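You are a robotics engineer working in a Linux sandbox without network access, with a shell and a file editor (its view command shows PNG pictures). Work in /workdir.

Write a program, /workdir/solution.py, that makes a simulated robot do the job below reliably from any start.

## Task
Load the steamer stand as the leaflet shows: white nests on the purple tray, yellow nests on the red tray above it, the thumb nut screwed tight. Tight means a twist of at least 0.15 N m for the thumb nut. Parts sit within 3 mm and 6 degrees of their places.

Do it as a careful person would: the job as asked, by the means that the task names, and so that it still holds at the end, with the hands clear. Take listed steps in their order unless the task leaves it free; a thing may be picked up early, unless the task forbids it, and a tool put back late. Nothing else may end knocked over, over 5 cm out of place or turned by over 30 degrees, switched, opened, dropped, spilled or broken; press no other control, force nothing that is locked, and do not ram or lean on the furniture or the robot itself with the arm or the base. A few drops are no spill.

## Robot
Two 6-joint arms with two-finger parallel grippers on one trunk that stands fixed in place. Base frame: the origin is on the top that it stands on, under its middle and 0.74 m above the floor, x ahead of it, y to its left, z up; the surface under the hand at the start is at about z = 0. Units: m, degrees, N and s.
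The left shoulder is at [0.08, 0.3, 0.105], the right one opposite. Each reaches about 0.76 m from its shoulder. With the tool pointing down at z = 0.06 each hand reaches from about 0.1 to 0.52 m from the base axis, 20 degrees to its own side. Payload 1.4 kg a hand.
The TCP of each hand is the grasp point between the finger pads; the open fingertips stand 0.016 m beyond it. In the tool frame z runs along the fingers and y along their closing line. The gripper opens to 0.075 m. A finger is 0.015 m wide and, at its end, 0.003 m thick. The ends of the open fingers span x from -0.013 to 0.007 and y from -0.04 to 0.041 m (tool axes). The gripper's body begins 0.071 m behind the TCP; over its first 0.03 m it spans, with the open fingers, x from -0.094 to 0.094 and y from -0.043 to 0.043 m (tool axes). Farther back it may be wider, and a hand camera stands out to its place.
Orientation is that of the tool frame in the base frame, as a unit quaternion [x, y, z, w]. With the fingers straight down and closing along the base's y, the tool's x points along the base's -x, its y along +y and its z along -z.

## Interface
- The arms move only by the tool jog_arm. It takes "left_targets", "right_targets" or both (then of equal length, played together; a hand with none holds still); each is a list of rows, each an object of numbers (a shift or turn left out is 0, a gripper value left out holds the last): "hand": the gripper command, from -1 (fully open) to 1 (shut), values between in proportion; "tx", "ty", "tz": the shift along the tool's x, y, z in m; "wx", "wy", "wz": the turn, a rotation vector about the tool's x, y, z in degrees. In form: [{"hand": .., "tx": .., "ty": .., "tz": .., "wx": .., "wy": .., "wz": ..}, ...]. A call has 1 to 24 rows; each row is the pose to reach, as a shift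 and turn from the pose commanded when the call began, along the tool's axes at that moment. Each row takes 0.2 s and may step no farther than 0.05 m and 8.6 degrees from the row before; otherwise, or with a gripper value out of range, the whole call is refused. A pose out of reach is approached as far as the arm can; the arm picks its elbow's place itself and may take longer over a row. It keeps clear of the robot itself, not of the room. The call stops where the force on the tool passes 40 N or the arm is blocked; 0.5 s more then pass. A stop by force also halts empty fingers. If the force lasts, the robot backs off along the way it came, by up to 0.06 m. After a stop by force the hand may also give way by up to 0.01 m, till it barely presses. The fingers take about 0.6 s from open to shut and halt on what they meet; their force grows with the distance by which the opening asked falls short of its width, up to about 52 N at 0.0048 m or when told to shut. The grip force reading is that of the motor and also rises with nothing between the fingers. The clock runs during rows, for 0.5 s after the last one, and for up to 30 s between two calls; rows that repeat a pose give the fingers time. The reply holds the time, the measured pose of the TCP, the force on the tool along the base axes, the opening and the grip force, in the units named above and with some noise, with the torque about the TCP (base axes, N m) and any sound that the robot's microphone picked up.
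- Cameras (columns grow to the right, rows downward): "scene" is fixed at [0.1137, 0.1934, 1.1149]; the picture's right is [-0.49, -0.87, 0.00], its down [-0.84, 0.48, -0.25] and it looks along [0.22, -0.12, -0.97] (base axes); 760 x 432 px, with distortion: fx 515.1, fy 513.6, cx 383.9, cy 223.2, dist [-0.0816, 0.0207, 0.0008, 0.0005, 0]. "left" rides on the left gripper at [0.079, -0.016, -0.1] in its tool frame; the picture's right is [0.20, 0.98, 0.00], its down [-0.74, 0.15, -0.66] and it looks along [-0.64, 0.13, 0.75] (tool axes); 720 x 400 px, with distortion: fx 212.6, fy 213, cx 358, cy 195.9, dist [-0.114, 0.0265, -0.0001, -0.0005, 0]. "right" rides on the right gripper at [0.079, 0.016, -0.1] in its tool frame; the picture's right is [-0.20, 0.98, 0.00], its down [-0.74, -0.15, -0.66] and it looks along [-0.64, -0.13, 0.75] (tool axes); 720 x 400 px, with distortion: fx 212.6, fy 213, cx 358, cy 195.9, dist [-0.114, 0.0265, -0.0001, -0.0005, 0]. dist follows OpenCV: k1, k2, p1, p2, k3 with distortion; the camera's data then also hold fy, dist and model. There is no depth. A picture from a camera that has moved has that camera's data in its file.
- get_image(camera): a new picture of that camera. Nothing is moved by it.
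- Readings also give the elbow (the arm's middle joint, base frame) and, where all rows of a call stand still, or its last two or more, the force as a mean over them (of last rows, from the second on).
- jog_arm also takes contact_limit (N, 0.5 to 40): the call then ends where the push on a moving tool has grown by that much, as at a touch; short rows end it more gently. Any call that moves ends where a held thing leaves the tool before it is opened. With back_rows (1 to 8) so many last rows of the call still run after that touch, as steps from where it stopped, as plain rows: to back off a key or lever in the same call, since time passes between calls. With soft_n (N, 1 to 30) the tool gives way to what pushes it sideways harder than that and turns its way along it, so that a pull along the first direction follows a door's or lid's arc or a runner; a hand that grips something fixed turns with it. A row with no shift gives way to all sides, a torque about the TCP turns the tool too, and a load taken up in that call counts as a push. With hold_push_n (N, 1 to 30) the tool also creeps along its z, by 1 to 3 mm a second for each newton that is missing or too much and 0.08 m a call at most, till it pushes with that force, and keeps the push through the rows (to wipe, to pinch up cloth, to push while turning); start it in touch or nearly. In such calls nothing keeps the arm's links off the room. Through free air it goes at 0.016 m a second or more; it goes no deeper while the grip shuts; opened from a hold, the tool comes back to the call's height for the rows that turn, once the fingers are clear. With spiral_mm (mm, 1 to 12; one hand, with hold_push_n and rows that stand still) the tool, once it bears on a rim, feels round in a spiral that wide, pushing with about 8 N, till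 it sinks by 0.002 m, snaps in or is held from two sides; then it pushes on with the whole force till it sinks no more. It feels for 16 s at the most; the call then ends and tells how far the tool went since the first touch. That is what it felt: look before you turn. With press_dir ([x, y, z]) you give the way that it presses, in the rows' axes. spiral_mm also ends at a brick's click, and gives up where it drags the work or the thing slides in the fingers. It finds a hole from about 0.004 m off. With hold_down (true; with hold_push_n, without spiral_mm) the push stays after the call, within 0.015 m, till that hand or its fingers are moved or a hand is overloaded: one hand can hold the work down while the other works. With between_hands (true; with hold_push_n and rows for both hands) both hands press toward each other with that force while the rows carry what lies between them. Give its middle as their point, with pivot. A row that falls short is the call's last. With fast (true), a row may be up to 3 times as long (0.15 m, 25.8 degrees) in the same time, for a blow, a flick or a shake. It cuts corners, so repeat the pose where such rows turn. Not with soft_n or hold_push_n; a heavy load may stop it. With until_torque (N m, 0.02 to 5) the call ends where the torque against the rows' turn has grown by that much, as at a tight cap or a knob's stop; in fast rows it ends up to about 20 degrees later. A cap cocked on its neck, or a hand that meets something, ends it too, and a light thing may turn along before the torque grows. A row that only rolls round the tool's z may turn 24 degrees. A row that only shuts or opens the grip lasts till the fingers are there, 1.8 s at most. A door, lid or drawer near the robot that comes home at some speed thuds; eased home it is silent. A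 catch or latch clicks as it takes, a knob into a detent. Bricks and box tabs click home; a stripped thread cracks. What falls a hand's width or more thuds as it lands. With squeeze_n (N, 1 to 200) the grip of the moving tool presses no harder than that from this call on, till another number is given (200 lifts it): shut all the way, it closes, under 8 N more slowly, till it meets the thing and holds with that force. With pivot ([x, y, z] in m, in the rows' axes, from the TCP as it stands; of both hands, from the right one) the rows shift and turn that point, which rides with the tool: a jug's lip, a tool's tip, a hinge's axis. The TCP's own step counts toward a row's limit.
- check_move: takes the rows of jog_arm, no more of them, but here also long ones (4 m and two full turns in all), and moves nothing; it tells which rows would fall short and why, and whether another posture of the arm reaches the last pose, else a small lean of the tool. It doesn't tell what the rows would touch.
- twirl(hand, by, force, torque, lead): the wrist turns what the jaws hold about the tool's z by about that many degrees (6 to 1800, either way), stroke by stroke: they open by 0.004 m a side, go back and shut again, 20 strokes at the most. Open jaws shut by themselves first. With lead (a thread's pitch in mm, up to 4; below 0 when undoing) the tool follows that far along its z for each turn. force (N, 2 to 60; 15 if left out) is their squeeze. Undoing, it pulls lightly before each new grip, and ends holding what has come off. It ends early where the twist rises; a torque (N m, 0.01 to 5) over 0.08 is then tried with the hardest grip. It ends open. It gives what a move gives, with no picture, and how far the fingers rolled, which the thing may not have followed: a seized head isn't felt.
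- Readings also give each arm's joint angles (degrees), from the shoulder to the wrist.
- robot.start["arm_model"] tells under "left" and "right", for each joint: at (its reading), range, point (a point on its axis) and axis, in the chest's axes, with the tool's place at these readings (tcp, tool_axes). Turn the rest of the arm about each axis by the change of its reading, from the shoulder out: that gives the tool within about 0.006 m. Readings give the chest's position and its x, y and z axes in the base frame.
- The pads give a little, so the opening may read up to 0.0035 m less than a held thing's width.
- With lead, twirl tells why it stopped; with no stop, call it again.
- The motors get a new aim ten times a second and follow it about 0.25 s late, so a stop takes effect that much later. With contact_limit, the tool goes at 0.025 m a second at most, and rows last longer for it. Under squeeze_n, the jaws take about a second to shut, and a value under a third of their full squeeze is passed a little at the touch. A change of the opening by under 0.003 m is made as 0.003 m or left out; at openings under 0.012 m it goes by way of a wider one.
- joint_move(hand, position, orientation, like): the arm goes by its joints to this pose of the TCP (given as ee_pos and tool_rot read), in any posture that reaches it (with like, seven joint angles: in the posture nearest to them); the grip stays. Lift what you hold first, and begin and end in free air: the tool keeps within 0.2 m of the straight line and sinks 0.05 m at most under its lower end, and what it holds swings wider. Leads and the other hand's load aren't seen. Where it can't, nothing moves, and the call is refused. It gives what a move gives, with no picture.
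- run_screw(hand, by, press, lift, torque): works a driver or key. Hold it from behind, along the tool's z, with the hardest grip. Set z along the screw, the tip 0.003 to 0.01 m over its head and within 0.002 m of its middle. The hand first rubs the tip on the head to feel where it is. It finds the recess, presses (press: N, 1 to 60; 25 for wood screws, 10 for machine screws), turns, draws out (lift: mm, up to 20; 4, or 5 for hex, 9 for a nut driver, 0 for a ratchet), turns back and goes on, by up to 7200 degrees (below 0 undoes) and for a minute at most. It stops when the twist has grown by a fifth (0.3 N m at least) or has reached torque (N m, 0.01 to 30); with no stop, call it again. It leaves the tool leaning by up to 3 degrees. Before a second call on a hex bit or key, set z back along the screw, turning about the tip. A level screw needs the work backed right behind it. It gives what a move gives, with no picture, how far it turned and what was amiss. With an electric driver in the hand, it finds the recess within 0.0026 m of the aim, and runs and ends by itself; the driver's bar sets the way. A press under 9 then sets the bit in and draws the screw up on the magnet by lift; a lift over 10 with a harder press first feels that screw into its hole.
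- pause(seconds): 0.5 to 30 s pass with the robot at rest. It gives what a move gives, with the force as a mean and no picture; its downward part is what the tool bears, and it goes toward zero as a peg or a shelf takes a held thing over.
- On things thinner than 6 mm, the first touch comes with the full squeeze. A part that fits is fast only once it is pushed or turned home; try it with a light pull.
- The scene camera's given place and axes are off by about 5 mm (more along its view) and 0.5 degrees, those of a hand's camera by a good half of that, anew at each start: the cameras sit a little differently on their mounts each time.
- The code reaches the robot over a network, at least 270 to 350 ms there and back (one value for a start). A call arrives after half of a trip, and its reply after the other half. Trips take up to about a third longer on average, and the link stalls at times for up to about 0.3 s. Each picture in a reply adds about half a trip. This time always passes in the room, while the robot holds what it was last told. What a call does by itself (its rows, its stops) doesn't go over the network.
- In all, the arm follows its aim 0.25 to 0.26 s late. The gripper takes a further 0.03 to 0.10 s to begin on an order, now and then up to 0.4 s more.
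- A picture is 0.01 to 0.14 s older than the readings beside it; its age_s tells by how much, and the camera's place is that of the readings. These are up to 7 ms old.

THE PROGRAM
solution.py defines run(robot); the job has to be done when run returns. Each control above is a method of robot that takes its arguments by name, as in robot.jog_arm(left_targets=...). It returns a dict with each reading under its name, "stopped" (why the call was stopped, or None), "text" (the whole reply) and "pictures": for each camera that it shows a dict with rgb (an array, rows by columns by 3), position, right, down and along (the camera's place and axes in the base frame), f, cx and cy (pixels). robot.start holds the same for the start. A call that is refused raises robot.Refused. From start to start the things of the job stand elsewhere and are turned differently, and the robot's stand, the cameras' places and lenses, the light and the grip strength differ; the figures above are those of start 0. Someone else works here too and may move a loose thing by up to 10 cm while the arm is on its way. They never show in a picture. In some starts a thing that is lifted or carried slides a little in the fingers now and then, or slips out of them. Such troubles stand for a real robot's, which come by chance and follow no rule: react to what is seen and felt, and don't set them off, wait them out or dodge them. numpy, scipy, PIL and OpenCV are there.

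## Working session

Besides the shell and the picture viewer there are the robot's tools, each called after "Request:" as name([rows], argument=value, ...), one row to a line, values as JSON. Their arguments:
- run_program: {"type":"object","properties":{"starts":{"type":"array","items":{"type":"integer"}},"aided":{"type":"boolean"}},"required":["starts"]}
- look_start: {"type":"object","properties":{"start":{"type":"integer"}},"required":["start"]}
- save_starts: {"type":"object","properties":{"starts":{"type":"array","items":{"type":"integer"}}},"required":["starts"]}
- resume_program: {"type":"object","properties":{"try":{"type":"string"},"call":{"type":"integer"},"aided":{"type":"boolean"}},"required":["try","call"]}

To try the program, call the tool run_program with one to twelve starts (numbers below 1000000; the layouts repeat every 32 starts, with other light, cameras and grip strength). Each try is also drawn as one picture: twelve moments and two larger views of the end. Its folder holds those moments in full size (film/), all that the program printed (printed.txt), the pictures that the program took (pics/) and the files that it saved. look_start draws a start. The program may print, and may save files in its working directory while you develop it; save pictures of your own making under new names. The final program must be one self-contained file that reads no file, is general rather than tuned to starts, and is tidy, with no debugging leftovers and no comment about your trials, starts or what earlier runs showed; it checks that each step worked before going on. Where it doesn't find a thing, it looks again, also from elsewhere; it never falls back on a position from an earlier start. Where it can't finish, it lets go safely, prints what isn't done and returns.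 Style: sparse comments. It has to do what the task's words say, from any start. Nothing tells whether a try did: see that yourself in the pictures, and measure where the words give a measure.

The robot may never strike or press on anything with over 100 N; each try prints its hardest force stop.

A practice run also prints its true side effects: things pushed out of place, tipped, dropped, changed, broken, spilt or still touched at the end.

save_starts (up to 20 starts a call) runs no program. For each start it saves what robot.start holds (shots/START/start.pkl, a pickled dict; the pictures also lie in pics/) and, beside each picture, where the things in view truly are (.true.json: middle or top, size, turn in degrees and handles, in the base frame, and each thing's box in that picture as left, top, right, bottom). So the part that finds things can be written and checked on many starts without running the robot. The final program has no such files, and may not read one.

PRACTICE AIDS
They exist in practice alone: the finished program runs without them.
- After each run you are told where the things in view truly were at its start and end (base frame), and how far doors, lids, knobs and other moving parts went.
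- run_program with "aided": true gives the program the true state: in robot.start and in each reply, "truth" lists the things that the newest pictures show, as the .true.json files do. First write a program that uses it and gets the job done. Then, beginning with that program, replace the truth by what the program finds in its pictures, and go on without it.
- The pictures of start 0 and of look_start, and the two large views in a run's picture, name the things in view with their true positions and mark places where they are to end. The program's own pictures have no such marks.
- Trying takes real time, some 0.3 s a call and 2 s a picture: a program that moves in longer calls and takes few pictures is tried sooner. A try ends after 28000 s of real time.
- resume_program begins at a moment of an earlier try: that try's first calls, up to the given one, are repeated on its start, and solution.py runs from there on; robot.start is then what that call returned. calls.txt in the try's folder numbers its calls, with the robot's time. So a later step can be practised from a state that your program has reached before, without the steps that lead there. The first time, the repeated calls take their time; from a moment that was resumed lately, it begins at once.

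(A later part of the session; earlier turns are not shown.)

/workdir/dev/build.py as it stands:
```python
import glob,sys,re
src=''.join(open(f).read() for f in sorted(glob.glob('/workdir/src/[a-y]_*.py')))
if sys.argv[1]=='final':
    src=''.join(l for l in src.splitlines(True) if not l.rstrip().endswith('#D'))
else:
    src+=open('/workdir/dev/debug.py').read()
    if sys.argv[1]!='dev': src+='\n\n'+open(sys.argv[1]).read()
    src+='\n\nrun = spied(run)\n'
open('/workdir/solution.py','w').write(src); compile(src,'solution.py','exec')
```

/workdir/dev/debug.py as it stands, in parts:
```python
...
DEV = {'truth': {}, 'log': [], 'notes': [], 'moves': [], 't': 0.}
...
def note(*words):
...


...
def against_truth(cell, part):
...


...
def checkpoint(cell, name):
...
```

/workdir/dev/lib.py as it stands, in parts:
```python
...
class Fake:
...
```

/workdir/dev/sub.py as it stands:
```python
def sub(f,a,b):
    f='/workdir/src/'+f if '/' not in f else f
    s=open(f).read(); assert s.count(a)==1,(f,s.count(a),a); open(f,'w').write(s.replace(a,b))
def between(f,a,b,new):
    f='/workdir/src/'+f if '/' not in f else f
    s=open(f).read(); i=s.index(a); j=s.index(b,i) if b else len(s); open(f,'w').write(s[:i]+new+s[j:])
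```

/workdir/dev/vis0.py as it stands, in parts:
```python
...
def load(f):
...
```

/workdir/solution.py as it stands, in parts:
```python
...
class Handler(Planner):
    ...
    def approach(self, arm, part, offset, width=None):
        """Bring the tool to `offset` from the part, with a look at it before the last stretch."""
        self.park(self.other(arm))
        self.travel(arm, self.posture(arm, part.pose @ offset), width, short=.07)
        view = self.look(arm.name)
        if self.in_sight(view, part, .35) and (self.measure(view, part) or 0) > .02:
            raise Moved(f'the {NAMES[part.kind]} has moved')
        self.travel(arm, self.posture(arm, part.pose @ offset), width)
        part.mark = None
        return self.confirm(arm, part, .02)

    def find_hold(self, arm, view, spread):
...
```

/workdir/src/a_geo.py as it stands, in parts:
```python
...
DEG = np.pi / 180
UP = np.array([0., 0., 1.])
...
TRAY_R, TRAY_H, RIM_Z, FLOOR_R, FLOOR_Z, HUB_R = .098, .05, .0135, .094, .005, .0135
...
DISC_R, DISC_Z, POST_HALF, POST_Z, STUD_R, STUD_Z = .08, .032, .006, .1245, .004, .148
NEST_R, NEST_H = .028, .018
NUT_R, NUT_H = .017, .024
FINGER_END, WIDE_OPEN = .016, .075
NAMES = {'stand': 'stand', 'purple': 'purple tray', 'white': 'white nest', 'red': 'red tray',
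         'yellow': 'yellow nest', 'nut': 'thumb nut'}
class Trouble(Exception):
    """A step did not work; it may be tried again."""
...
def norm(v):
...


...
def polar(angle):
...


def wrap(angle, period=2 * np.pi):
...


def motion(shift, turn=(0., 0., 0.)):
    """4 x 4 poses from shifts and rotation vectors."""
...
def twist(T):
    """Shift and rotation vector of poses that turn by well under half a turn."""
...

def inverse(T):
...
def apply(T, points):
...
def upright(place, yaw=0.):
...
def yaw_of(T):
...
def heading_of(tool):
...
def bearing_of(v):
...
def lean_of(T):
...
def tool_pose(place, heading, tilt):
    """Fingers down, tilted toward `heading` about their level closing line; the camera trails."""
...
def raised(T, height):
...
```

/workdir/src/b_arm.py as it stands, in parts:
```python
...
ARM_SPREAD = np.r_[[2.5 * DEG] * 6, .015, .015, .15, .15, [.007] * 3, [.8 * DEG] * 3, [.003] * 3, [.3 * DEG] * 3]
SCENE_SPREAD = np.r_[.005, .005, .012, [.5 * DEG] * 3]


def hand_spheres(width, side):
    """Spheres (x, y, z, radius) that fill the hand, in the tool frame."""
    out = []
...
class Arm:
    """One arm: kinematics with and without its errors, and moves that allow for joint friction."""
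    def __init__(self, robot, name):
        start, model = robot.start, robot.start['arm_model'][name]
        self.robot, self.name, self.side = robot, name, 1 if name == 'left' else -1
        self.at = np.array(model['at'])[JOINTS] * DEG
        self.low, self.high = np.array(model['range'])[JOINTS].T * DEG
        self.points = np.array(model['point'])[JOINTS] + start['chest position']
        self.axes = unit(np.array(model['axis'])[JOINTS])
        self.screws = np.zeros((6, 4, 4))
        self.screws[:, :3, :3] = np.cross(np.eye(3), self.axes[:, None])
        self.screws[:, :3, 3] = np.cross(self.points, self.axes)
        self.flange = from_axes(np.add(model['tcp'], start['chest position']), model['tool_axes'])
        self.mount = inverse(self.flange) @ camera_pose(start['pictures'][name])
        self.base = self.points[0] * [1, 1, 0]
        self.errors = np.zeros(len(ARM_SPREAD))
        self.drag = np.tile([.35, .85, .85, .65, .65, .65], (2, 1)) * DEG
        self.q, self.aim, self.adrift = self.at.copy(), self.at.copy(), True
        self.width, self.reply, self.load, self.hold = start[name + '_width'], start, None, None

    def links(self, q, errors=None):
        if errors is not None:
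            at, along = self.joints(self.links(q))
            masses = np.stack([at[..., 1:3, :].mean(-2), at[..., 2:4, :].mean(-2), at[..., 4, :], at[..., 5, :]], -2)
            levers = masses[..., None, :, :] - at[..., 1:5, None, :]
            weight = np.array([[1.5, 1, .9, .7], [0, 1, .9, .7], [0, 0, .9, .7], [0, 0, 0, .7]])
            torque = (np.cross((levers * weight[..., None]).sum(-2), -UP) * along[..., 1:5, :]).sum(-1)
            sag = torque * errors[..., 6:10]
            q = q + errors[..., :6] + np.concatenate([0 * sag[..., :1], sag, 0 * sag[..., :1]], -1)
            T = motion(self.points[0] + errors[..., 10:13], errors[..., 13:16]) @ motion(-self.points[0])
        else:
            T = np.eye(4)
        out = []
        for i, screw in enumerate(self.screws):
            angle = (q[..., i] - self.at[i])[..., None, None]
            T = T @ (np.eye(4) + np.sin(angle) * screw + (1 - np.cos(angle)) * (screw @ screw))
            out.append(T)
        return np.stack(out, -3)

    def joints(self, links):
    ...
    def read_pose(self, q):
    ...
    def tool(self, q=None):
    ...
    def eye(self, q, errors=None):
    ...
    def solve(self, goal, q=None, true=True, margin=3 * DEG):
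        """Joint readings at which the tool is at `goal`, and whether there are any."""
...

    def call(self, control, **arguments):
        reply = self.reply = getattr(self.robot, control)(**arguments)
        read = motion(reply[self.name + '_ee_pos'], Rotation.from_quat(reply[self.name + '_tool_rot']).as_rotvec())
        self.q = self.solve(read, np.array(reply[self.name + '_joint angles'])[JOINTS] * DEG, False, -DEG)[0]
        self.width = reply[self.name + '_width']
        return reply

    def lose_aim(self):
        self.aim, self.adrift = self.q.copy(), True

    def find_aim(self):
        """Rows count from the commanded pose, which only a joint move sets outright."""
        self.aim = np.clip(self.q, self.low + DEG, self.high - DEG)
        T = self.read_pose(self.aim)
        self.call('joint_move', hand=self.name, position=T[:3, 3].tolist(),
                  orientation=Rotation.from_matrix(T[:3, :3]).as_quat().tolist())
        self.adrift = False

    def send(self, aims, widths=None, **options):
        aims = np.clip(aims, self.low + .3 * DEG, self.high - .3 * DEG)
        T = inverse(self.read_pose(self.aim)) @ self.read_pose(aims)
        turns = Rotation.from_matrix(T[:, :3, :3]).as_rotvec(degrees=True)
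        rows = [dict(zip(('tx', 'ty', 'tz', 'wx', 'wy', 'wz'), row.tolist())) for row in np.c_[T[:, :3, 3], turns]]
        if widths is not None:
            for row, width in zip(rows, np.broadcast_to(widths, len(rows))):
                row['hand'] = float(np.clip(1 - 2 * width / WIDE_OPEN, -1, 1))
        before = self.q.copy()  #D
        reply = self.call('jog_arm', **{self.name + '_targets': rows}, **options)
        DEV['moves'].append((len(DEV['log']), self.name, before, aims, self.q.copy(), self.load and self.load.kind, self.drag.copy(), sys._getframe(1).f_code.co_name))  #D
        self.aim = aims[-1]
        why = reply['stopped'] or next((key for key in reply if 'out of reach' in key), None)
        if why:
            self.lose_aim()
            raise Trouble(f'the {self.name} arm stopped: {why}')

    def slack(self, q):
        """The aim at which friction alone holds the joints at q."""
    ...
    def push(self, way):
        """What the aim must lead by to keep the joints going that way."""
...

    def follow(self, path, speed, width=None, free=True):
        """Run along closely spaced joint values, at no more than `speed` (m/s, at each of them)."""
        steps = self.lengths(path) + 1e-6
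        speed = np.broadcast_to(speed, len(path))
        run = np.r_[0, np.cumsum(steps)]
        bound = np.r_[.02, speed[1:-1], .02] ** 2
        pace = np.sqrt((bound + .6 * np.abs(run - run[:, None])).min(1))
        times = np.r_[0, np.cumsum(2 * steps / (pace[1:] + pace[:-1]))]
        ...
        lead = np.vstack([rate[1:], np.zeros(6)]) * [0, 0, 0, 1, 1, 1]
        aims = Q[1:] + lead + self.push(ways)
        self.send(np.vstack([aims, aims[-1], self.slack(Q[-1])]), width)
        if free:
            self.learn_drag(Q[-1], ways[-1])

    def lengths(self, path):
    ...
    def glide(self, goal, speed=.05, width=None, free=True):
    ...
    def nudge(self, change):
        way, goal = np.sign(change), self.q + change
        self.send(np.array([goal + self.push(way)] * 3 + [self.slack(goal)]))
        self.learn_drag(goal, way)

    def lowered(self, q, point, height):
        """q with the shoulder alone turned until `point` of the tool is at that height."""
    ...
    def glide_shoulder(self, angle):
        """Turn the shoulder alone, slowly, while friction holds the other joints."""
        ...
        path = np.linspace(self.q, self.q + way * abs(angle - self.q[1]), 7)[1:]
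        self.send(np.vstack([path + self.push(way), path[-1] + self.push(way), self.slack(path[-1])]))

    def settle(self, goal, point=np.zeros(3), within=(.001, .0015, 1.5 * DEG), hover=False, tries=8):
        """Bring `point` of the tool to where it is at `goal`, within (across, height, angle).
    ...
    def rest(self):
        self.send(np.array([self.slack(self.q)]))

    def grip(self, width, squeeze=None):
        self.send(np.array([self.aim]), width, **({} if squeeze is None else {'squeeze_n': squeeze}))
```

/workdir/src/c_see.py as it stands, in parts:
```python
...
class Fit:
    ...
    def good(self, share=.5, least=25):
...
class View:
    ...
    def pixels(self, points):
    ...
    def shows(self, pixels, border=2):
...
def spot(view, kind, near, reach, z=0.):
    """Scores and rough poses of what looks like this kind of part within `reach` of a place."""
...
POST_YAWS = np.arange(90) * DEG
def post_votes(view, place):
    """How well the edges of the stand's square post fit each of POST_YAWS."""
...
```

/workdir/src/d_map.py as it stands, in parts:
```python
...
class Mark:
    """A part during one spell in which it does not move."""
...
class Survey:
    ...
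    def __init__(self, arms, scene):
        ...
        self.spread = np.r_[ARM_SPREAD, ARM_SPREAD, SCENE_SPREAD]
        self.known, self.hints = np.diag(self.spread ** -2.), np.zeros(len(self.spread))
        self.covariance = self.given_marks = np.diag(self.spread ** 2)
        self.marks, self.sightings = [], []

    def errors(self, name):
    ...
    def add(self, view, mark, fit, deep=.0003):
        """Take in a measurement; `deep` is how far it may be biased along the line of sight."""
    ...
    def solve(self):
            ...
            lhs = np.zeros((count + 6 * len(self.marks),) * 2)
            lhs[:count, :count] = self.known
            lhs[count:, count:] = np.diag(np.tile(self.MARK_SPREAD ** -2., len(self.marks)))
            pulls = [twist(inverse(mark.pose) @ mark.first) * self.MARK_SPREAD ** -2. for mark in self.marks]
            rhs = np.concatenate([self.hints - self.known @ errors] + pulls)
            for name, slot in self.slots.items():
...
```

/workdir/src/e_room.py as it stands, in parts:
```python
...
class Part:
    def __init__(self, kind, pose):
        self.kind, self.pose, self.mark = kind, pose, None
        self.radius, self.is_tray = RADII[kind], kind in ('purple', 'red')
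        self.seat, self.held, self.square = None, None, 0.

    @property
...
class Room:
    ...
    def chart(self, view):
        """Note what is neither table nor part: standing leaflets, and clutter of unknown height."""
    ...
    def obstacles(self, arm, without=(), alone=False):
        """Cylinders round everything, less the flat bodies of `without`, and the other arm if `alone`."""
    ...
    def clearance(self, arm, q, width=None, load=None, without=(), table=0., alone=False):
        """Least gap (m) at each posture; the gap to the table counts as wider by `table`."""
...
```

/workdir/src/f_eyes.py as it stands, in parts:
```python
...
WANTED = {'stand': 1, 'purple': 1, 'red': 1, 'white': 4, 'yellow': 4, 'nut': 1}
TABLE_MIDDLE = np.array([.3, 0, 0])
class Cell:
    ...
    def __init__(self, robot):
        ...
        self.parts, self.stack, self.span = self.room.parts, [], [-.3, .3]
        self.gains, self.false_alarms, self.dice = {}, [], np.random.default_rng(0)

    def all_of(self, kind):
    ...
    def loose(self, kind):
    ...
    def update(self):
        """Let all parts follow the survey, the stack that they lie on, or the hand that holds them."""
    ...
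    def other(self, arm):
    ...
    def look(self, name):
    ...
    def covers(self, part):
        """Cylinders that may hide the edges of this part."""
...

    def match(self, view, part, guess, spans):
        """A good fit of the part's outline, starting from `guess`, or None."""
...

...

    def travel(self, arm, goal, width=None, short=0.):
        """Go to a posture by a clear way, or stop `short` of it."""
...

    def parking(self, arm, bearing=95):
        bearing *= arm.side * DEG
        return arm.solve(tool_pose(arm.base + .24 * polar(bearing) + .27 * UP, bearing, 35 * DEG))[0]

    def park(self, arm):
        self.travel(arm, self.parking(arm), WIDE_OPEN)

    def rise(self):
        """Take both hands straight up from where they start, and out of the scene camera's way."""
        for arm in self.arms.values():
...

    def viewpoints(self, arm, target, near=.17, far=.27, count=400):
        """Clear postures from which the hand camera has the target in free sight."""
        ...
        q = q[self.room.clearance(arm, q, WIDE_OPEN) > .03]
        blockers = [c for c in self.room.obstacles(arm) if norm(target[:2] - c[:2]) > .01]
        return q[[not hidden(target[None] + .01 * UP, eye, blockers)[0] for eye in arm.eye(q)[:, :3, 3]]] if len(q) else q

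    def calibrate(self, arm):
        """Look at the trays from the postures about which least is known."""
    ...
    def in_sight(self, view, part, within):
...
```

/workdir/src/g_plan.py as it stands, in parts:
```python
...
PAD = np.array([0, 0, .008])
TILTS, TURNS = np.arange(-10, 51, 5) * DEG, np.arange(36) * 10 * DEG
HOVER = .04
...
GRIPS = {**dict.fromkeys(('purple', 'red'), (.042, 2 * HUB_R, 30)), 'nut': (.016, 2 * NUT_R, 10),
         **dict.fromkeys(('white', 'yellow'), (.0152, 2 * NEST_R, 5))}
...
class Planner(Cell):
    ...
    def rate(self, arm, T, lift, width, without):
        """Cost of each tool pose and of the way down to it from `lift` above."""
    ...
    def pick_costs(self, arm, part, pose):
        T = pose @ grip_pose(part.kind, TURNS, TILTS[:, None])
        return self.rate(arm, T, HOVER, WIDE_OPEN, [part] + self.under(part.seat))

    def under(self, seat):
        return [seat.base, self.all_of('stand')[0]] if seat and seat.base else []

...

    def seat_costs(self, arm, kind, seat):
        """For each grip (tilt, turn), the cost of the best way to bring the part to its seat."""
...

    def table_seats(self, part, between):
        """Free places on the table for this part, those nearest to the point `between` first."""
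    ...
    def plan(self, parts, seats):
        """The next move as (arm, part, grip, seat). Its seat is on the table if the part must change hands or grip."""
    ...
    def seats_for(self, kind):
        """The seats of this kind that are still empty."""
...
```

```bash
cd /workdir && cat > /tmp/e1.py <<'EOF'
exec(open('/workdir/dev/sub.py').read())
sub('b_arm.py', """SCENE_SPREAD = np.r_[.005, .005, .012, [.5 * DEG] * 3]
""", """SCENE_SPREAD = np.r_[.005, .005, .012, [.5 * DEG] * 3]
# How far friction makes each joint trail its aim, more per kg m that it bears, and how far a tray weighs it down.
LAG, LAG_GROWTH = np.array([.5, .38, .95, .38, .68, .65]) * DEG, np.array([0, .8, 0, 3.9, 17, 0]) * DEG
DROOP, TRAY_DROOP = np.array([0, .12, .08, .1, 0, 0]) * DEG, np.array([0, .2, .15, .4, 0, 0]) * DEG
""")
sub('b_arm.py', "self.drag = np.tile([.35, .85, .85, .65, .65, .65], (2, 1)) * DEG", "self.drag = np.zeros((2, 6))")
between('b_arm.py', "    def links(self", "        else:\n            T = np.eye(4)", '''    def burden(self, q):
        """The arm's weight as a torque on each joint, in kg m."""
        at, along = self.joints(self.links(q))
        masses = np.stack([at[..., 1:3, :].mean(-2), at[..., 2:4, :].mean(-2), at[..., 4, :], at[..., 5, :]], -2)
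        levers = masses[..., None, :, :] - at[..., None, :]
        borne = np.triu(np.ones((6, 4)), -1) * [1.5, 1, .9, .7]
        return (np.cross((levers * borne[..., None]).sum(-2), -UP) * along).sum(-1)

    def links(self, q, errors=None):
        if errors is not None:
            q = q + errors[..., :6] + self.burden(q) * (errors[..., 6:10] @ np.eye(4, 6, 1))
            T = motion(self.points[0] + errors[..., 10:13], errors[..., 13:16]) @ motion(-self.points[0])
''')
between('b_arm.py', "    def call(self", "        read = motion", '''    def call(self, control, **arguments):
        try:
            reply = self.reply = getattr(self.robot, control)(**arguments)
        except self.robot.Refused as refusal:
            raise Trouble(f'the {self.name} arm refused: {refusal}') from None
''')
between('b_arm.py', "    def send(self", "    def follow(", '''    def send(self, aims, width=None, **options):
        chain = np.vstack([self.aim, np.clip(aims, self.low + .3 * DEG, self.high - .3 * DEG)])
        counts = 1 + (self.lengths(chain) / .049).astype(int)
        aims = np.vstack([np.linspace(a, b, n + 1)[1:] for a, b, n in zip(chain, chain[1:], counts)])
        hand = {} if width is None else {'hand': float(np.clip(1 - 2 * width / WIDE_OPEN, -1, 1))}
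        for batch in np.split(aims, range(24, len(aims), 24)):
            T = inverse(self.read_pose(self.aim)) @ self.read_pose(batch)
            steps = np.c_[T[:, :3, 3], Rotation.from_matrix(T[:, :3, :3]).as_rotvec(degrees=True)]
            rows = [dict(zip(('tx', 'ty', 'tz', 'wx', 'wy', 'wz'), step.tolist()), **hand) for step in steps]
            before = self.q.copy()  #D
            reply = self.call('jog_arm', **{self.name + '_targets': rows}, **options)
            DEV['moves'].append((len(DEV['log']), self.name, before, batch, self.q.copy(), self.load and self.load.kind, self.drag.copy(), sys._getframe(1).f_code.co_name))  #D
            self.aim = batch[-1]
            why = reply['stopped'] or next((key for key in reply if 'out of reach' in key), None)
            if why:
                self.aim, self.adrift = self.q.copy(), True
                raise Trouble(f'the {self.name} arm stopped: {why}')

    def ahead(self, q, way=0):
        """The aim that keeps the joints going that way (1 or -1) at q; with 0, friction alone holds them."""
        droop = DROOP + TRAY_DROOP * bool(self.load and self.load.is_tray)
        lag = LAG + LAG_GROWTH * np.abs(self.burden(q)) + self.drag.mean(0)
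        return q - droop + (self.drag[0] - self.drag[1]) / 2 + way * lag

    def learn_drag(self, goal, way, rate):
        miss = np.clip((goal - self.q) * way, -.4 * DEG, .4 * DEG)
        self.drag = np.clip(self.drag + rate * miss * np.array([way > .9, way < -.9]), -.6 * DEG, .8 * DEG)

''')
between('b_arm.py', "    def lose_aim(self", "    def find_aim", "")
sub('b_arm.py', """        aims = Q[1:] + lead + self.push(ways)
        self.send(np.vstack([aims, aims[-1], self.slack(Q[-1])]), width)
        if free:
            self.learn_drag(Q[-1], ways[-1])
""", """        aims = self.ahead(Q[1:], ways) + lead
        self.send(np.vstack([aims, aims[-1], self.ahead(Q[-1])]), width)
        if free:
            self.learn_drag(Q[-1], ways[-1] * (np.abs(rate[-3:].sum(0)) > .3 * DEG), .2)
""")
sub('b_arm.py', """        self.send(np.array([goal + self.push(way)] * 3 + [self.slack(goal)]))
        self.learn_drag(goal, way)
""", """        self.send([self.ahead(goal, way)] * 3 + [self.ahead(goal)])
        self.learn_drag(goal, way, .5)
""")
sub('b_arm.py', "self.send(np.vstack([path + self.push(way), path[-1] + self.push(way), self.slack(path[-1])]))",
 "self.send([*self.ahead(path, way), self.ahead(path[-1], way), self.ahead(path[-1])])")
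sub('b_arm.py', "self.send(np.array([self.slack(self.q)]))", "self.send([self.ahead(self.q)])")
sub('b_arm.py', "self.send(np.array([self.aim]), width,", "self.send([self.aim], width,")
sub('d_map.py', "        self.known, self.hints = np.diag(self.spread ** -2.), np.zeros(len(self.spread))\n", "")
sub('d_map.py', "lhs[:count, :count] = self.known", "lhs[:count, :count] = np.diag(self.spread ** -2.)")
sub('d_map.py', "[self.hints - self.known @ errors]", "[-errors * self.spread ** -2.]")
sub('a_geo.py', "FINGER_END, WIDE_OPEN = .016, .075", "WIDE_OPEN = .075")
EOF
cp -r src /tmp/src_old && python /tmp/e1.py && cat > /tmp/t.py <<'EOF'
exec(open('/workdir/dev/lib.py').read())
st=pickle.load(open('/workdir/shots/0/start.pkl','rb'))
a=Arm(Fake(st),'left'); q=np.array([.3,.5,1.2,.8,1.3,.4])
at,along=a.joints(a.links(q))
masses=np.stack([at[1:3].mean(0),at[2:4].mean(0),at[4],at[5]]); lev=masses[None]-at[1:5,None]
W=np.array([[1.5,1,.9,.7],[0,1,.9,.7],[0,0,.9,.7],[0,0,0,.7]])
np.set_printoptions(precision=4)
print((np.cross((lev*W[...,None]).sum(1),-UP)*along[1:5]).sum(-1), a.burden(q), a.ahead(q,1)-q)
EOF
python /tmp/t.py; grep -n "MOVED\|stand" runs/012_start3/notes.txt | cut -c1-170 | head -30
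```

```text
[1.0641 0.64   0.1136 0.0053] [0.     1.0641 0.64   0.1136 0.0053 0.    ] [0.0087 0.0194 0.0152 0.0126 0.0134 0.0113]
1:  18.1 #7 found scene stand 1.00 TRUE [0.345, 0.07, 0.074] err [ 7. -6.  0.] yaw -90/0 tilt 0
64: 139.9 #55 match left stand 71 85 [ 2.02 -1.67  0.14] [ 0.17 -0.01 -0.  ] True
65: 139.9 #55 measured left stand off 45.8 sightings 1 TRUE [0.353, 0.015, 0.074] err [2.98 3.14 0.06] yaw -95/0 tilt 0
68: 145.7 #58 match left stand 69 85 [0.7  1.1  0.52] [ 0.35 -0.09 -0.  ] True
69: 145.7 #58 measured left stand off 1.3 sightings 2 TRUE [0.353, 0.015, 0.074] err [3.53 3.25 0.06] yaw -95/0 tilt 0
72: 150.6 #61 match left stand 79 84 [-0.17 -2.08 -1.22] [-0.3  -0.08 -0.  ] True
73: 150.6 #61 measured left stand off 2.1 sightings 3 TRUE [0.353, 0.015, 0.074] err [ 3.68  2.5  -0.05] yaw -95/0 tilt 0
75: 150.6 #61 stand TRUE [0.353, 0.015, 0.074] err [ 3.68  2.5  -0.05] yaw -95/0 tilt 0 square 83
```

```bash
cd /workdir && cat > /tmp/e2.py <<'EOF'
exec(open('/workdir/dev/sub.py').read())
sub('e_room.py', """        self.seat, self.held, self.square = None, None, 0.
""", """        self.seat, self.held, self.stray, self.square = None, None, False, 0.
""")
# ---- eyes
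between('f_eyes.py', "    def match(self", "    def travel(self", '''    def match(self, view, part, guess, spans, share=.55):
        """A good fit of the part's outline, starting from `guess`, or None."""
        doubt = self.survey.doubt(view.name, view.q, guess) + part.stray * np.array([0, 0, .003, .07, .07, 0])
        spread = np.r_[.015, .015, 2 * doubt[2] + .001, 2 * doubt[3:5] + .5 * DEG, .1 if part.is_tray else .001]
        before, part.pose = part.pose, guess
        fit = view.fit(part.kind, guess, spread, spans, self.covers(part))
        part.pose = before
        miss = twist(inverse(guess) @ view.pose @ fit.pose)
        sound = fit.good(share, share * (64 if part.is_tray else 50))
        note('match', view.name, part.kind, fit.found, fit.sought, miss[:3] * 1000, miss[3:] / DEG, sound)  #D
        return fit if sound and (np.abs(miss) < 3 * spread).all() else None

    def measure(self, view, part, reach=.14):
        """Find the part in the view, near where it was. Gives how far off it was, or None."""
        level = part.seat.height if part.seat else part.place[2] * part.stray
        fit = self.match(view, part, part.pose, (4, 3, 2, 2)) if part.seat or part.mark or part.stray else None
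        if fit is None:
            rivals = [other.place for other in self.all_of(part.kind) if other is not part and other.held is None]
            guesses = [pose for score, pose in spot(view, part.kind, part.place, reach, level) if score > .3
                       and all(norm((pose[:3, 3] - rival)[:2]) > part.radius for rival in rivals)]
            for guess in sorted(guesses, key=lambda pose: norm(pose[:3, 3] - part.place))[:3]:
                turn = wrap(yaw_of(guess) - yaw_of(part.pose), np.pi / 2) if part.is_tray else 0
                guess = upright(guess[:3, 3], yaw_of(part.pose) + turn)
                fit = self.match(view, part, guess, (3, 2, 2) if view.name == 'scene' else (7, 5, 3, 2, 2))
                if fit:
                    break
        if fit is None:
            return None
        seen = view.pose @ fit.pose
        off = norm((seen - part.pose)[:2, 3])
        if part.stray and view.name != 'scene':
            part.pose, part.stray = seen, seen[2, 3] > .003 or lean_of(seen) > (3 if part.is_tray else 8) * DEG
            level = 0.
        if not part.stray:
            slack = .003 + 4 * self.survey.doubt(view.name, view.q, seen)[2]
            if part.mark is None or norm((seen - part.mark.pose)[:2, 3]) > slack:
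                part.mark = Mark(seen, level)
            self.survey.add(view, part.mark, fit, .01 if view.name == 'scene' else .0003)
        self.update()
        note('measured', view.name, part.kind, 'off %.1f' % (off * 1000), 'sightings', part.mark and part.mark.sightings, against_truth(self, part))  #D
        return off

    def scan(self, view):
        """Add the likeliest finds in this view for the parts that are still missing."""
        for kind, count in WANTED.items():
            if len(self.all_of(kind)) == count:
                continue
            for score, pose in spot(view, kind, TABLE_MIDDLE, .75):
                place, part = pose[:3, 3], Part(kind, pose)
                reach = min(norm(place - arm.base) for arm in self.arms.values())
                taken = any(norm((place - other.place)[:2]) < other.radius + part.radius - .012 for other in self.parts
                            if not {part.kind, other.kind} & self.fallen or kind == other.kind or other.seat)
                doubted = any(kind == k and norm(place - p) < .03 for k, p in self.false_alarms)
                enough = score > {'stand': .6, 'purple': .25, 'red': .25}.get(kind, .45)
                if (enough and .09 < reach < .7 and place[0] > .03 and not taken and not doubted
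                        and len(self.all_of(kind)) < count):
                    part.stray = kind in self.fallen
                    self.parts.append(part)
                    self.span = [min(self.span[0], place[1] - part.radius), max(self.span[1], place[1] + part.radius)]
                    note('found', view.name, kind, '%.2f' % score, against_truth(self, part))  #D

    def scan_stack(self, view):
        """Look on the stand for nests that have fallen there."""
        top = self.top()
        for kind in sorted(self.fallen & {'white', 'yellow'}):
            for score, pose in spot(view, kind, top.place, TRAY_R, top.place[2] + FLOOR_Z + .002):
                known = any(norm((pose[:3, 3] - nest.place)[:2]) < NEST_R for nest in self.all_of(kind))
                if score > .45 and not known and len(self.all_of(kind)) < WANTED[kind]:
                    self.parts.append(Part(kind, pose))
                    self.parts[-1].stray = True
                    note('found on stack', view.name, kind, '%.2f' % score, against_truth(self, self.parts[-1]))  #D

    def take_stock(self, bearing=95):
        """With the hands out of the way, find everything anew that the scene camera shows."""
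        for arm in self.arms.values():
            self.park(arm, bearing)
        view = self.look('scene')
        if self.stack:
            self.measure(view, self.top())
        self.parts[:] = [part for part in self.parts if part.seat or part.stray or part.kind == 'stand' and self.stack
                         or not view.shows(view.pixels(part.place + .015 * UP))]
        if self.stack:
            self.scan_stack(view)
        self.scan(view)
        return view

    def search(self, kinds):
        """Look for what is missing of these kinds, with the arms elsewhere and then with the hands' cameras."""
        def missing():
            return [kind for kind in kinds if len(self.all_of(kind)) < WANTED[kind]]

        for bearing in (95, 40):
            if missing():
                self.take_stock(bearing)
        for arm in self.arms.values():
            for bearing, reach in itertools.product((-45, 0, 45, -85), (.42, .2)):
                if not missing():
                    return
                self.park(self.other(arm))
                q = self.viewpoints(arm, arm.base + reach * polar(arm.side * bearing * DEG), .25, .35)
                if len(q):
                    self.travel(arm, q[np.abs(q - arm.q).max(1).argmin()], WIDE_OPEN)
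                    arm.rest()
                    view = self.look(arm.name)
                    if self.stack:
                        self.scan_stack(view)
                    self.scan(view)
        if missing():
            self.false_alarms.clear()
            raise Trouble(f'the {NAMES[missing()[0]]} is not to be found')

''')
sub('f_eyes.py', "self.gains, self.false_alarms, self.dice = {}, [], np.random.default_rng(0)", "self.gains, self.false_alarms, self.fallen, self.dice = {}, [], set(), np.random.default_rng(0)")
between('f_eyes.py', "    def parking(self", "    def rise(self", '''    def parking(self, arm, bearing=95):
        bearing *= arm.side * DEG
        return arm.solve(tool_pose(arm.base + .24 * polar(bearing) + .27 * UP, bearing, 35 * DEG))[0]

    def park(self, arm, bearing=95):
        if np.abs(self.parking(arm, bearing) - arm.q).max() > 4 * DEG:
            self.travel(arm, self.parking(arm, bearing), WIDE_OPEN)

''')
sub('f_eyes.py', "blockers = [c for c in self.room.obstacles(arm) if norm(target[:2] - c[:2]) > .01]",
    "blockers = [c for c in self.room.obstacles(arm) if norm(target[:2] - c[:2]) > .01 or c[3] > STUD_Z]")
# ---- planner
sub('g_plan.py', "[part] + self.under(part.seat))", "[part] + self.under(pose))")
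between('g_plan.py', "    def under(self", "    def seat_costs", '''    def under(self, pose):
        return [self.top(), self.all_of('stand')[0]] if pose[2, 3] > DISC_Z - .005 else []

    def place_costs(self, arm, kind, seat, grips):
        return self.rate(arm, seat.pose @ grips, seat.lift, GRIPS[kind][1] + .008, self.under(seat.pose))

''')
EOF
python /tmp/e2.py && cat > src/h_hands.py <<'EOF'


# ---------------------------------------------------------------- picking and placing

class Moved(Trouble):
    """A part is not where it was."""


class Unseen(Trouble):
    """A part does not show where it should."""


class Handler(Planner):
    """Picking up, carrying and setting down."""

    def confirm(self, arm, part, within):
        """Measure the part with the hand's camera; it must be within so much of where it was."""
        view = self.look(arm.name)
        off = self.measure(view, part)
        if off is None and part.mark:
            glimpse = self.match(view, part, part.pose, (3, 2, 2), .3)
            if glimpse and norm((view.pose @ glimpse.pose - part.pose)[:2, 3]) < .003:
                return view
        if off is None:
            raise Unseen(f'the {NAMES[part.kind]} is not to be seen')
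        if off > within:
            raise Moved(f'the {NAMES[part.kind]} has moved')
        return view

    def posture(self, arm, goal):
        q, reached = arm.solve(goal, margin=DEG)
        if not reached:
            raise Trouble(f'the {arm.name} arm cannot reach there')
        return q

    def approach(self, arm, part, offset, width=None):
        """Bring the tool to `offset` from the part, with a look at it before the last stretch."""
        self.park(self.other(arm))
        self.travel(arm, self.posture(arm, part.pose @ offset), width, short=.07)
        view = self.look(arm.name)
        if self.in_sight(view, part, .35) and (self.measure(view, part) or 0) > .02:
            raise Moved(f'the {NAMES[part.kind]} has moved')
        self.travel(arm, self.posture(arm, part.pose @ offset), width)
        view = self.confirm(arm, part, .02)
        return view

    def find_hold(self, arm, view, spread, slides=(0,)):
        """Measure how the part lies in the hand; it may have slid down by about one of `slides`."""
        part = arm.load
        fits = [view.fit(part.kind, raised(view.pose @ arm.hold, -slide), np.array(spread), (5, 3, 2, 2), self.covers(part))
                for slide in slides]
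        fit = max(fits, key=lambda fit: fit.found - 3 * fits.index(fit))
        change = twist(inverse(arm.hold) @ fit.pose)
        note('hold', part.kind, [f.found for f in fits], fit.sought, change[:3] * 1000, change[3:] / DEG)  #D
        if not fit.good(.5, 20):
            return False
        if part.is_tray or len(slides) == 1 or norm(change[:3]) > .0012 or norm(change[3:]) > 3 * DEG:
            arm.hold = fit.pose
        self.update()
        note('   held', against_truth(self, part), 'lean %.1f' % (lean_of(part.pose) / DEG), 'pad', apply(inverse(part.held), PAD) * 1000)  #D
        return True

    def check_hold(self, arm, view):
        part = arm.load
        spread = [.003, .003, .003, 4 * DEG, 4 * DEG, .1] if part.is_tray else [.0005, .0005, .002, DEG, DEG, .001]
        if not self.find_hold(arm, view, spread, (0, .004, .008)):
            raise Trouble(f'the {NAMES[part.kind]} is not seen in the hand')

    def pick(self, arm, part, grip):
        _, width, squeeze = GRIPS[part.kind]
        try:
            self.approach(arm, part, raised(grip, HOVER), WIDE_OPEN)
        except Unseen:
            self.parts.remove(part)
            self.false_alarms.append((part.kind, part.place))
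            raise
        arm.glide(raised(part.pose @ grip, .018))
        self.confirm(arm, part, .006)
        arm.glide(part.pose @ grip)
        self.confirm(arm, part, .004)
        arm.settle(part.pose @ grip, PAD, (.0015, .0012, 2 * DEG), tries=4)
        for _ in range(3):
            arm.grip(0, squeeze)
            if arm.width < width + .002:
                break
        note('gripped', part.kind, 'width %.1f' % (arm.width * 1000), arm.reply[arm.name + '_grip_force'])  #D
        if abs(arm.width - width) > .005:
            raise Trouble(f'the fingers missed the {NAMES[part.kind]}')
        view = self.look(arm.name)
        if not part.is_tray:
            part.pose = part.pose @ upright(np.zeros(3), heading_of(arm.tool()) - yaw_of(part.pose))
        arm.load, arm.hold, part.mark, part.stray = part, inverse(view.pose) @ part.pose, None, False
        self.find_hold(arm, view, [.003, .003, .001, DEG, DEG, .05] if part.is_tray else [.0007, .004, .0005, .5 * DEG, .5 * DEG, .001])
        arm.glide(raised(arm.tool(), HOVER - .005))
        self.check_hold(arm, self.look(arm.name))

    def best_turn(self, arm, seat):
        """The turn on its seat at which the held part is best set down."""
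        part = arm.load
        turns = upright(np.zeros(3), TURNS[::9] if part.is_tray and seat.base else np.arange(0, 360, 5) * DEG)
        costs = self.place_costs(arm, part.kind, seat, turns @ inverse(part.held))
        if not np.isfinite(costs.min()):
            raise Trouble(f'the {NAMES[part.kind]} cannot be set down from this grip')
        return turns[costs.argmin()]

    def let_go(self, arm, rise):
        part = arm.load
        self.update()
        arm.grip(GRIPS[part.kind][1] + .009)
        arm.load, part.held = None, None
        arm.glide(raised(arm.tool(), rise))

    def lower(self, arm, seat):
        """Lower the held part with the shoulder alone, until it rests. Gives how far over its seat that is."""
        part = arm.load
        for _ in range(3):
            arm.glide_shoulder(arm.lowered(arm.q, part.held[:3, 3], seat.height - .0015)[1])
            self.update()
            if part.place[2] < seat.height + .0012:
                break
        note('lowered', (part.place - seat.pose[:3, 3]) * 1000, arm.reply[arm.name + '_ft_force'])  #D
        return part.place[2] - seat.height

    def set_down(self, arm, seat):
        """Put the held part on the table."""
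        part = arm.load
        spot_pose = seat.pose @ self.best_turn(arm, seat)
        self.park(self.other(arm))
        self.travel(arm, self.posture(arm, raised(spot_pose @ inverse(part.held), HOVER)))
        self.check_hold(arm, self.look(arm.name))
        arm.glide(raised(spot_pose @ inverse(part.held), .008))
        rests_high = self.lower(arm, seat) > .004
        self.let_go(arm, HOVER)
        part.pose, part.stray = upright(part.place * [1, 1, rests_high], yaw_of(part.pose)), rests_high
        self.confirm(arm, part, .02)

    def seat_nest(self, arm, seat):
        nest, tray = arm.load, seat.base
        turn = self.best_turn(arm, seat)
        tray.mark = None
        view = self.approach(arm, tray, raised(seat.offset @ turn @ inverse(nest.held), seat.lift - .005))
        self.check_hold(arm, view)
        arm.glide(raised(seat.pose @ turn @ inverse(nest.held), .011))
        self.check_hold(arm, self.confirm(arm, tray, .006))
        worst = arm.settle(seat.pose @ turn @ inverse(nest.held), nest.held[:3, 3], (.0005, .001, 2 * DEG), hover=True)
        note('settled', '%.1f' % worst)  #D
        self.lower(arm, seat)
        self.let_go(arm, .035)
        nest.seat = seat
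        self.stack.append(nest)
        self.audit(self.confirm(arm, tray, .01), [nest])

    def audit(self, view, nests):
        """Nests that the view shows to be out of their rings count as loose again."""
        for nest in nests:
            fit = view.fit(nest.kind, nest.pose, np.array([.004, .004, .001, 2 * DEG, 2 * DEG, .001]), (6, 4, 2, 2), self.covers(nest))
            seen = view.pose @ fit.pose
            note('NEST', fit.found, fit.sought, (seen - nest.pose)[:3, 3] * 1000, 'lean %.1f' % (lean_of(seen) / DEG), against_truth(self, nest), against_truth(self, self.top()))  #D
            if fit.good(.6, 40) and norm((seen - nest.pose)[:2, 3]) > .003:
                self.stack.remove(nest)
                nest.pose, nest.seat, nest.stray = seen, None, True

    def study_stand(self, arm):
        """Measure the stand from several sides, and the turn of its square post."""
        stand, votes = self.top(), []
        self.park(self.other(arm))
        stand.mark, bearings = None, []
        for _ in range(6):
            q = self.viewpoints(arm, stand.place + .05 * UP, .15, .24)
            if not len(q):
                continue
            sides = bearing_of(arm.eye(q)[:, :3, 3] - stand.place)
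            new = np.abs(wrap(sides[:, None] - np.array(bearings), np.pi / 2)).min(1, initial=25 * DEG)
            best = (new / (25 * DEG) - .3 * np.abs(q - arm.q).max(1) - 3 * arm.eye(q)[:, 2, 3]).argmax()
            self.travel(arm, q[best], WIDE_OPEN)
            arm.rest()
            view = self.look(arm.name)
            off = self.measure(view, stand)
            if off is None:
                continue
            if off > .008:
                votes, bearings = [], []
            bearings.append(sides[best])
            if stand.is_tray:
                self.audit(view, [part for part in self.stack if part.seat.base is stand])
            else:
                votes.append(post_votes(view, stand.place))
                note('votes', votes[-1].argmax(), '%.1f' % np.ptp(votes[-1]))  #D
            if len(bearings) == (2 if stand.is_tray else 3):
                if votes:
                    stand.square = POST_YAWS[sum(votes).argmax()] - yaw_of(stand.pose)
                    note('stand', against_truth(self, stand), 'square %.0f' % (stand.square / DEG))  #D
                return
        raise Trouble('the stand is not to be seen')

    def watch(self, arm, part):
        """Have this hand look whether a part is still in its place, where the other hand cannot see it."""
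        for _ in range(4):
            q = self.viewpoints(arm, part.place + .02 * UP, .26, .42)
            if not len(q):
                continue
            self.travel(arm, q[(np.abs(q - arm.q).max(1) + 6 * arm.eye(q)[:, 2, 3]).argmin()], WIDE_OPEN)
            arm.rest()
            try:
                return self.confirm(arm, part, .007)
            except Unseen:
                pass
        raise Unseen(f'the {NAMES[part.kind]} is not to be seen')

    def seat_tray(self, arm, seat):
        tray = arm.load
        turn = self.best_turn(arm, seat)

        def goal(height, yaw=0.):
            return raised(seat.pose @ turn @ upright(np.zeros(3), yaw) @ inverse(tray.held), height - seat.height)

        def sinks_to(height, yaw=0.):
            for _ in range(2):
                arm.glide(goal(height, yaw), .03, free=False)
                self.check_hold(arm, self.look(arm.name))
                note('down', '%.3f' % height, twist(inverse(goal(height) @ tray.held) @ tray.pose) * np.repeat([1000, 1 / DEG], 3), arm.reply[arm.name + '_ft_force'], against_truth(self, seat.base))  #D
                if tray.place[2] < height + .0035:
                    return True
            return False

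        self.travel(arm, self.posture(arm, goal(STUD_Z + .012)))
        self.watch(self.other(arm), seat.base)
        self.check_hold(arm, self.look(arm.name))
        worst = arm.settle(goal(STUD_Z + .007), tray.held[:3, 3], (.0007, .002, DEG))
        note('settled', '%.1f' % worst)  #D
        if not sinks_to(STUD_Z - .01):
            raise Trouble(f'the {NAMES[tray.kind]} does not go over the stud')
        for yaw in np.array([0, 7, -7, 14, -14, 21, -21]) * DEG:
            if sinks_to(POST_Z - .01, yaw):
                break
            arm.glide(goal(POST_Z + .008, yaw), .03, free=False)
        else:
            raise Trouble(f'the {NAMES[tray.kind]} does not go onto the post')
        for height in np.linspace(POST_Z - .01, seat.height - .001, 3)[1:]:
            if not sinks_to(height, yaw):
                raise Trouble(f'the {NAMES[tray.kind]} sticks on the post')
        self.let_go(arm, STUD_Z - seat.height - .02)
        seat.offset, tray.seat, seat.base.mark = seat.offset @ turn @ upright(np.zeros(3), yaw), seat, None
        self.stack.append(tray)
        tray.pose = seat.pose
        self.confirm(arm, tray, .02)
EOF
cat > src/j_job.py <<'EOF'


# ---------------------------------------------------------------- the job

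ORDER = ('purple', 'white', 'red', 'yellow')


class Job(Handler):
    """The steps in the leaflet's order, each tried again when it goes wrong."""

    def left_to_do(self):
        return [kind for kind in ORDER if sum(part.kind == kind for part in self.stack) < WANTED[kind]]

    def persist(self, step, tries=8):
        for attempt in range(tries):
            try:
                if attempt:
                    self.recover()
                return step()
            except Trouble as trouble:
                print(f'{trouble}; trying again' if attempt < tries - 1 else trouble)
                note('TROUBLE', trouble, traceback.format_exc().splitlines()[-7:-2:2])  #D
        raise Trouble('too much went wrong')

    def still_holds(self, arm):
        part = arm.load
        if part is not None and arm.width < GRIPS[part.kind][1] - .005:
            print(f'the {NAMES[part.kind]} has slipped out of the hand')
            self.parts.remove(part)
            self.fallen.add(part.kind)
            arm.load = None
        return arm.load is not None

    def back_off(self, arm):
        """After a trouble, draw the hand straight up from whatever it is near."""
        if arm.adrift:
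            arm.call('pause', seconds=1.)
            arm.find_aim()
        self.update()
        holds, place = self.still_holds(arm), arm.tool()[:3, 3]
        rise = .04 * (place[2] < .19 and self.room.clearance(arm, arm.q[None])[0] < .02)
        if holds and arm.load.is_tray and norm((place - self.top().place)[:2]) < .03:
            rise = STUD_Z + .012 - arm.load.place[2]
        if not holds and arm.width < WIDE_OPEN - .02:
            arm.grip(arm.width + .012)
        if rise > .003:
            arm.glide(raised(arm.tool(), rise), .04, free=False)

    def recover(self):
        """Get both hands empty and clear, and see how things stand."""
        for arm in self.arms.values():
            self.back_off(arm)
        for arm in self.arms.values():
            if arm.load is not None:
                self.put_aside(arm)
        self.take_stock()

    def put_aside(self, arm):
        part = arm.load
        self.find_hold(arm, self.look(arm.name), [.003, .003, .003, 6 * DEG, 6 * DEG, .1 if part.is_tray else .001], (0, .004, .008))
        for seat in self.table_seats(part, part.home):
            grips = upright(np.zeros(3), TURNS) @ inverse(part.held)
            if np.isfinite(self.place_costs(arm, part.kind, seat, grips).min()):
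                return self.set_down(arm, seat)
        raise Trouble(f'there is no place to put the {NAMES[part.kind]} down')

    def get_ready(self):
        self.search(['stand', 'purple', 'red'])
        view = self.take_stock()
        self.room.chart(view)
        for tray in self.all_of('purple') + self.all_of('red'):
            self.measure(view, tray)
        for arm in self.arms.values():
            self.calibrate(arm)
            self.park(arm)
        self.take_stock()

    def choose(self, kind):
        self.search(['stand', kind])
        for _ in range(4):
            arm, part, grip, seat = self.plan(self.loose(kind), self.seats_for(kind))
            if seat.base and part.is_tray:
                self.study_stand(arm)
                if self.left_to_do()[0] != kind:
                    raise Trouble('a nest is out of its ring')
                arm, part, grip, seat = self.plan(self.loose(kind), self.seats_for(kind))
            try:
                part.home = part.place * [1, 1, 0]
                self.pick(arm, part, grip)
                return arm, seat
            except Moved:
                self.back_off(arm)
        raise Trouble(f'the {NAMES[kind]} keeps moving')

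    def advance(self):
        """Bring the next part to its seat, or to where the other hand can take it."""
        arm, seat = self.choose(self.left_to_do()[0])
        if seat.base is None:
            self.set_down(arm, seat)
        elif arm.load.is_tray:
            self.seat_tray(arm, seat)
        else:
            try:
                self.seat_nest(arm, seat)
            except Moved:
                self.back_off(arm)
                if arm.load is not None:
                    self.seat_nest(arm, seat)
EOF
python - <<'EOF'
exec(open('/workdir/dev/sub.py').read())
sub('e_room.py', "self.kind, self.pose, self.mark = kind, pose, None", "self.kind, self.pose, self.home, self.mark = kind, pose, pose[:3, 3], None")
sub('h_hands.py', """        view = self.confirm(arm, part, .02)
        return view
""", """        return self.confirm(arm, part, .02)
""")
EOF
cat > dev/x2.py <<'EOF'
def run(robot):
    c = Job(robot)
    c.rise()
    c.persist(c.get_ready, 3)
    checkpoint(c, 'calibrated')
    for _ in range(20):
        if not c.left_to_do():
            break
        kind = c.left_to_do()[0]
        c.persist(c.advance, 4)
        if kind not in c.left_to_do():
            checkpoint(c, kind)
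EOF
python dev/build.py dev/x2.py; python dev/v2.py 14 15 18 5
```

```text
14 p:R40(4.3) w:R5(0.5) w:R30(1.5) w:R15(0.9) w:L30(1.9) r:R20(2.5) y:R10(0.2) y:R10(0.4) y:R0(2.0) y:R45(3.4) n:R40(3.5) 7.9s
15 p:L40(4.5) w:L5(0.2) w:L0(0.7) w:L10(0.3) w:L30(1.6) r:L20(2.6) y:R15(0.4) y:R25(1.2) y:R40(2.7) no way to bring the yellow nest to its place 8.8s
18 p:L40(4.4) w:L5(0.1) w:L10(0.3) w:L30(1.6) w:L0(1.2) r:L20(2.5) y:L25(1.2) y:R25(1.0) y:L15(2.6) y:R45(3.3) n:L30(2.4) 8.8s
5 p:R40(4.4) w:R5(0.1) w:R5(0.5) w:R30(1.5) w:L30(1.5) r:R20(2.5) y:R5(0.2) y:R15(0.4) y:R5(0.5) y:R25(1.0) n:R-10(4.8)>T n:R20(1.6) 9.8s
```

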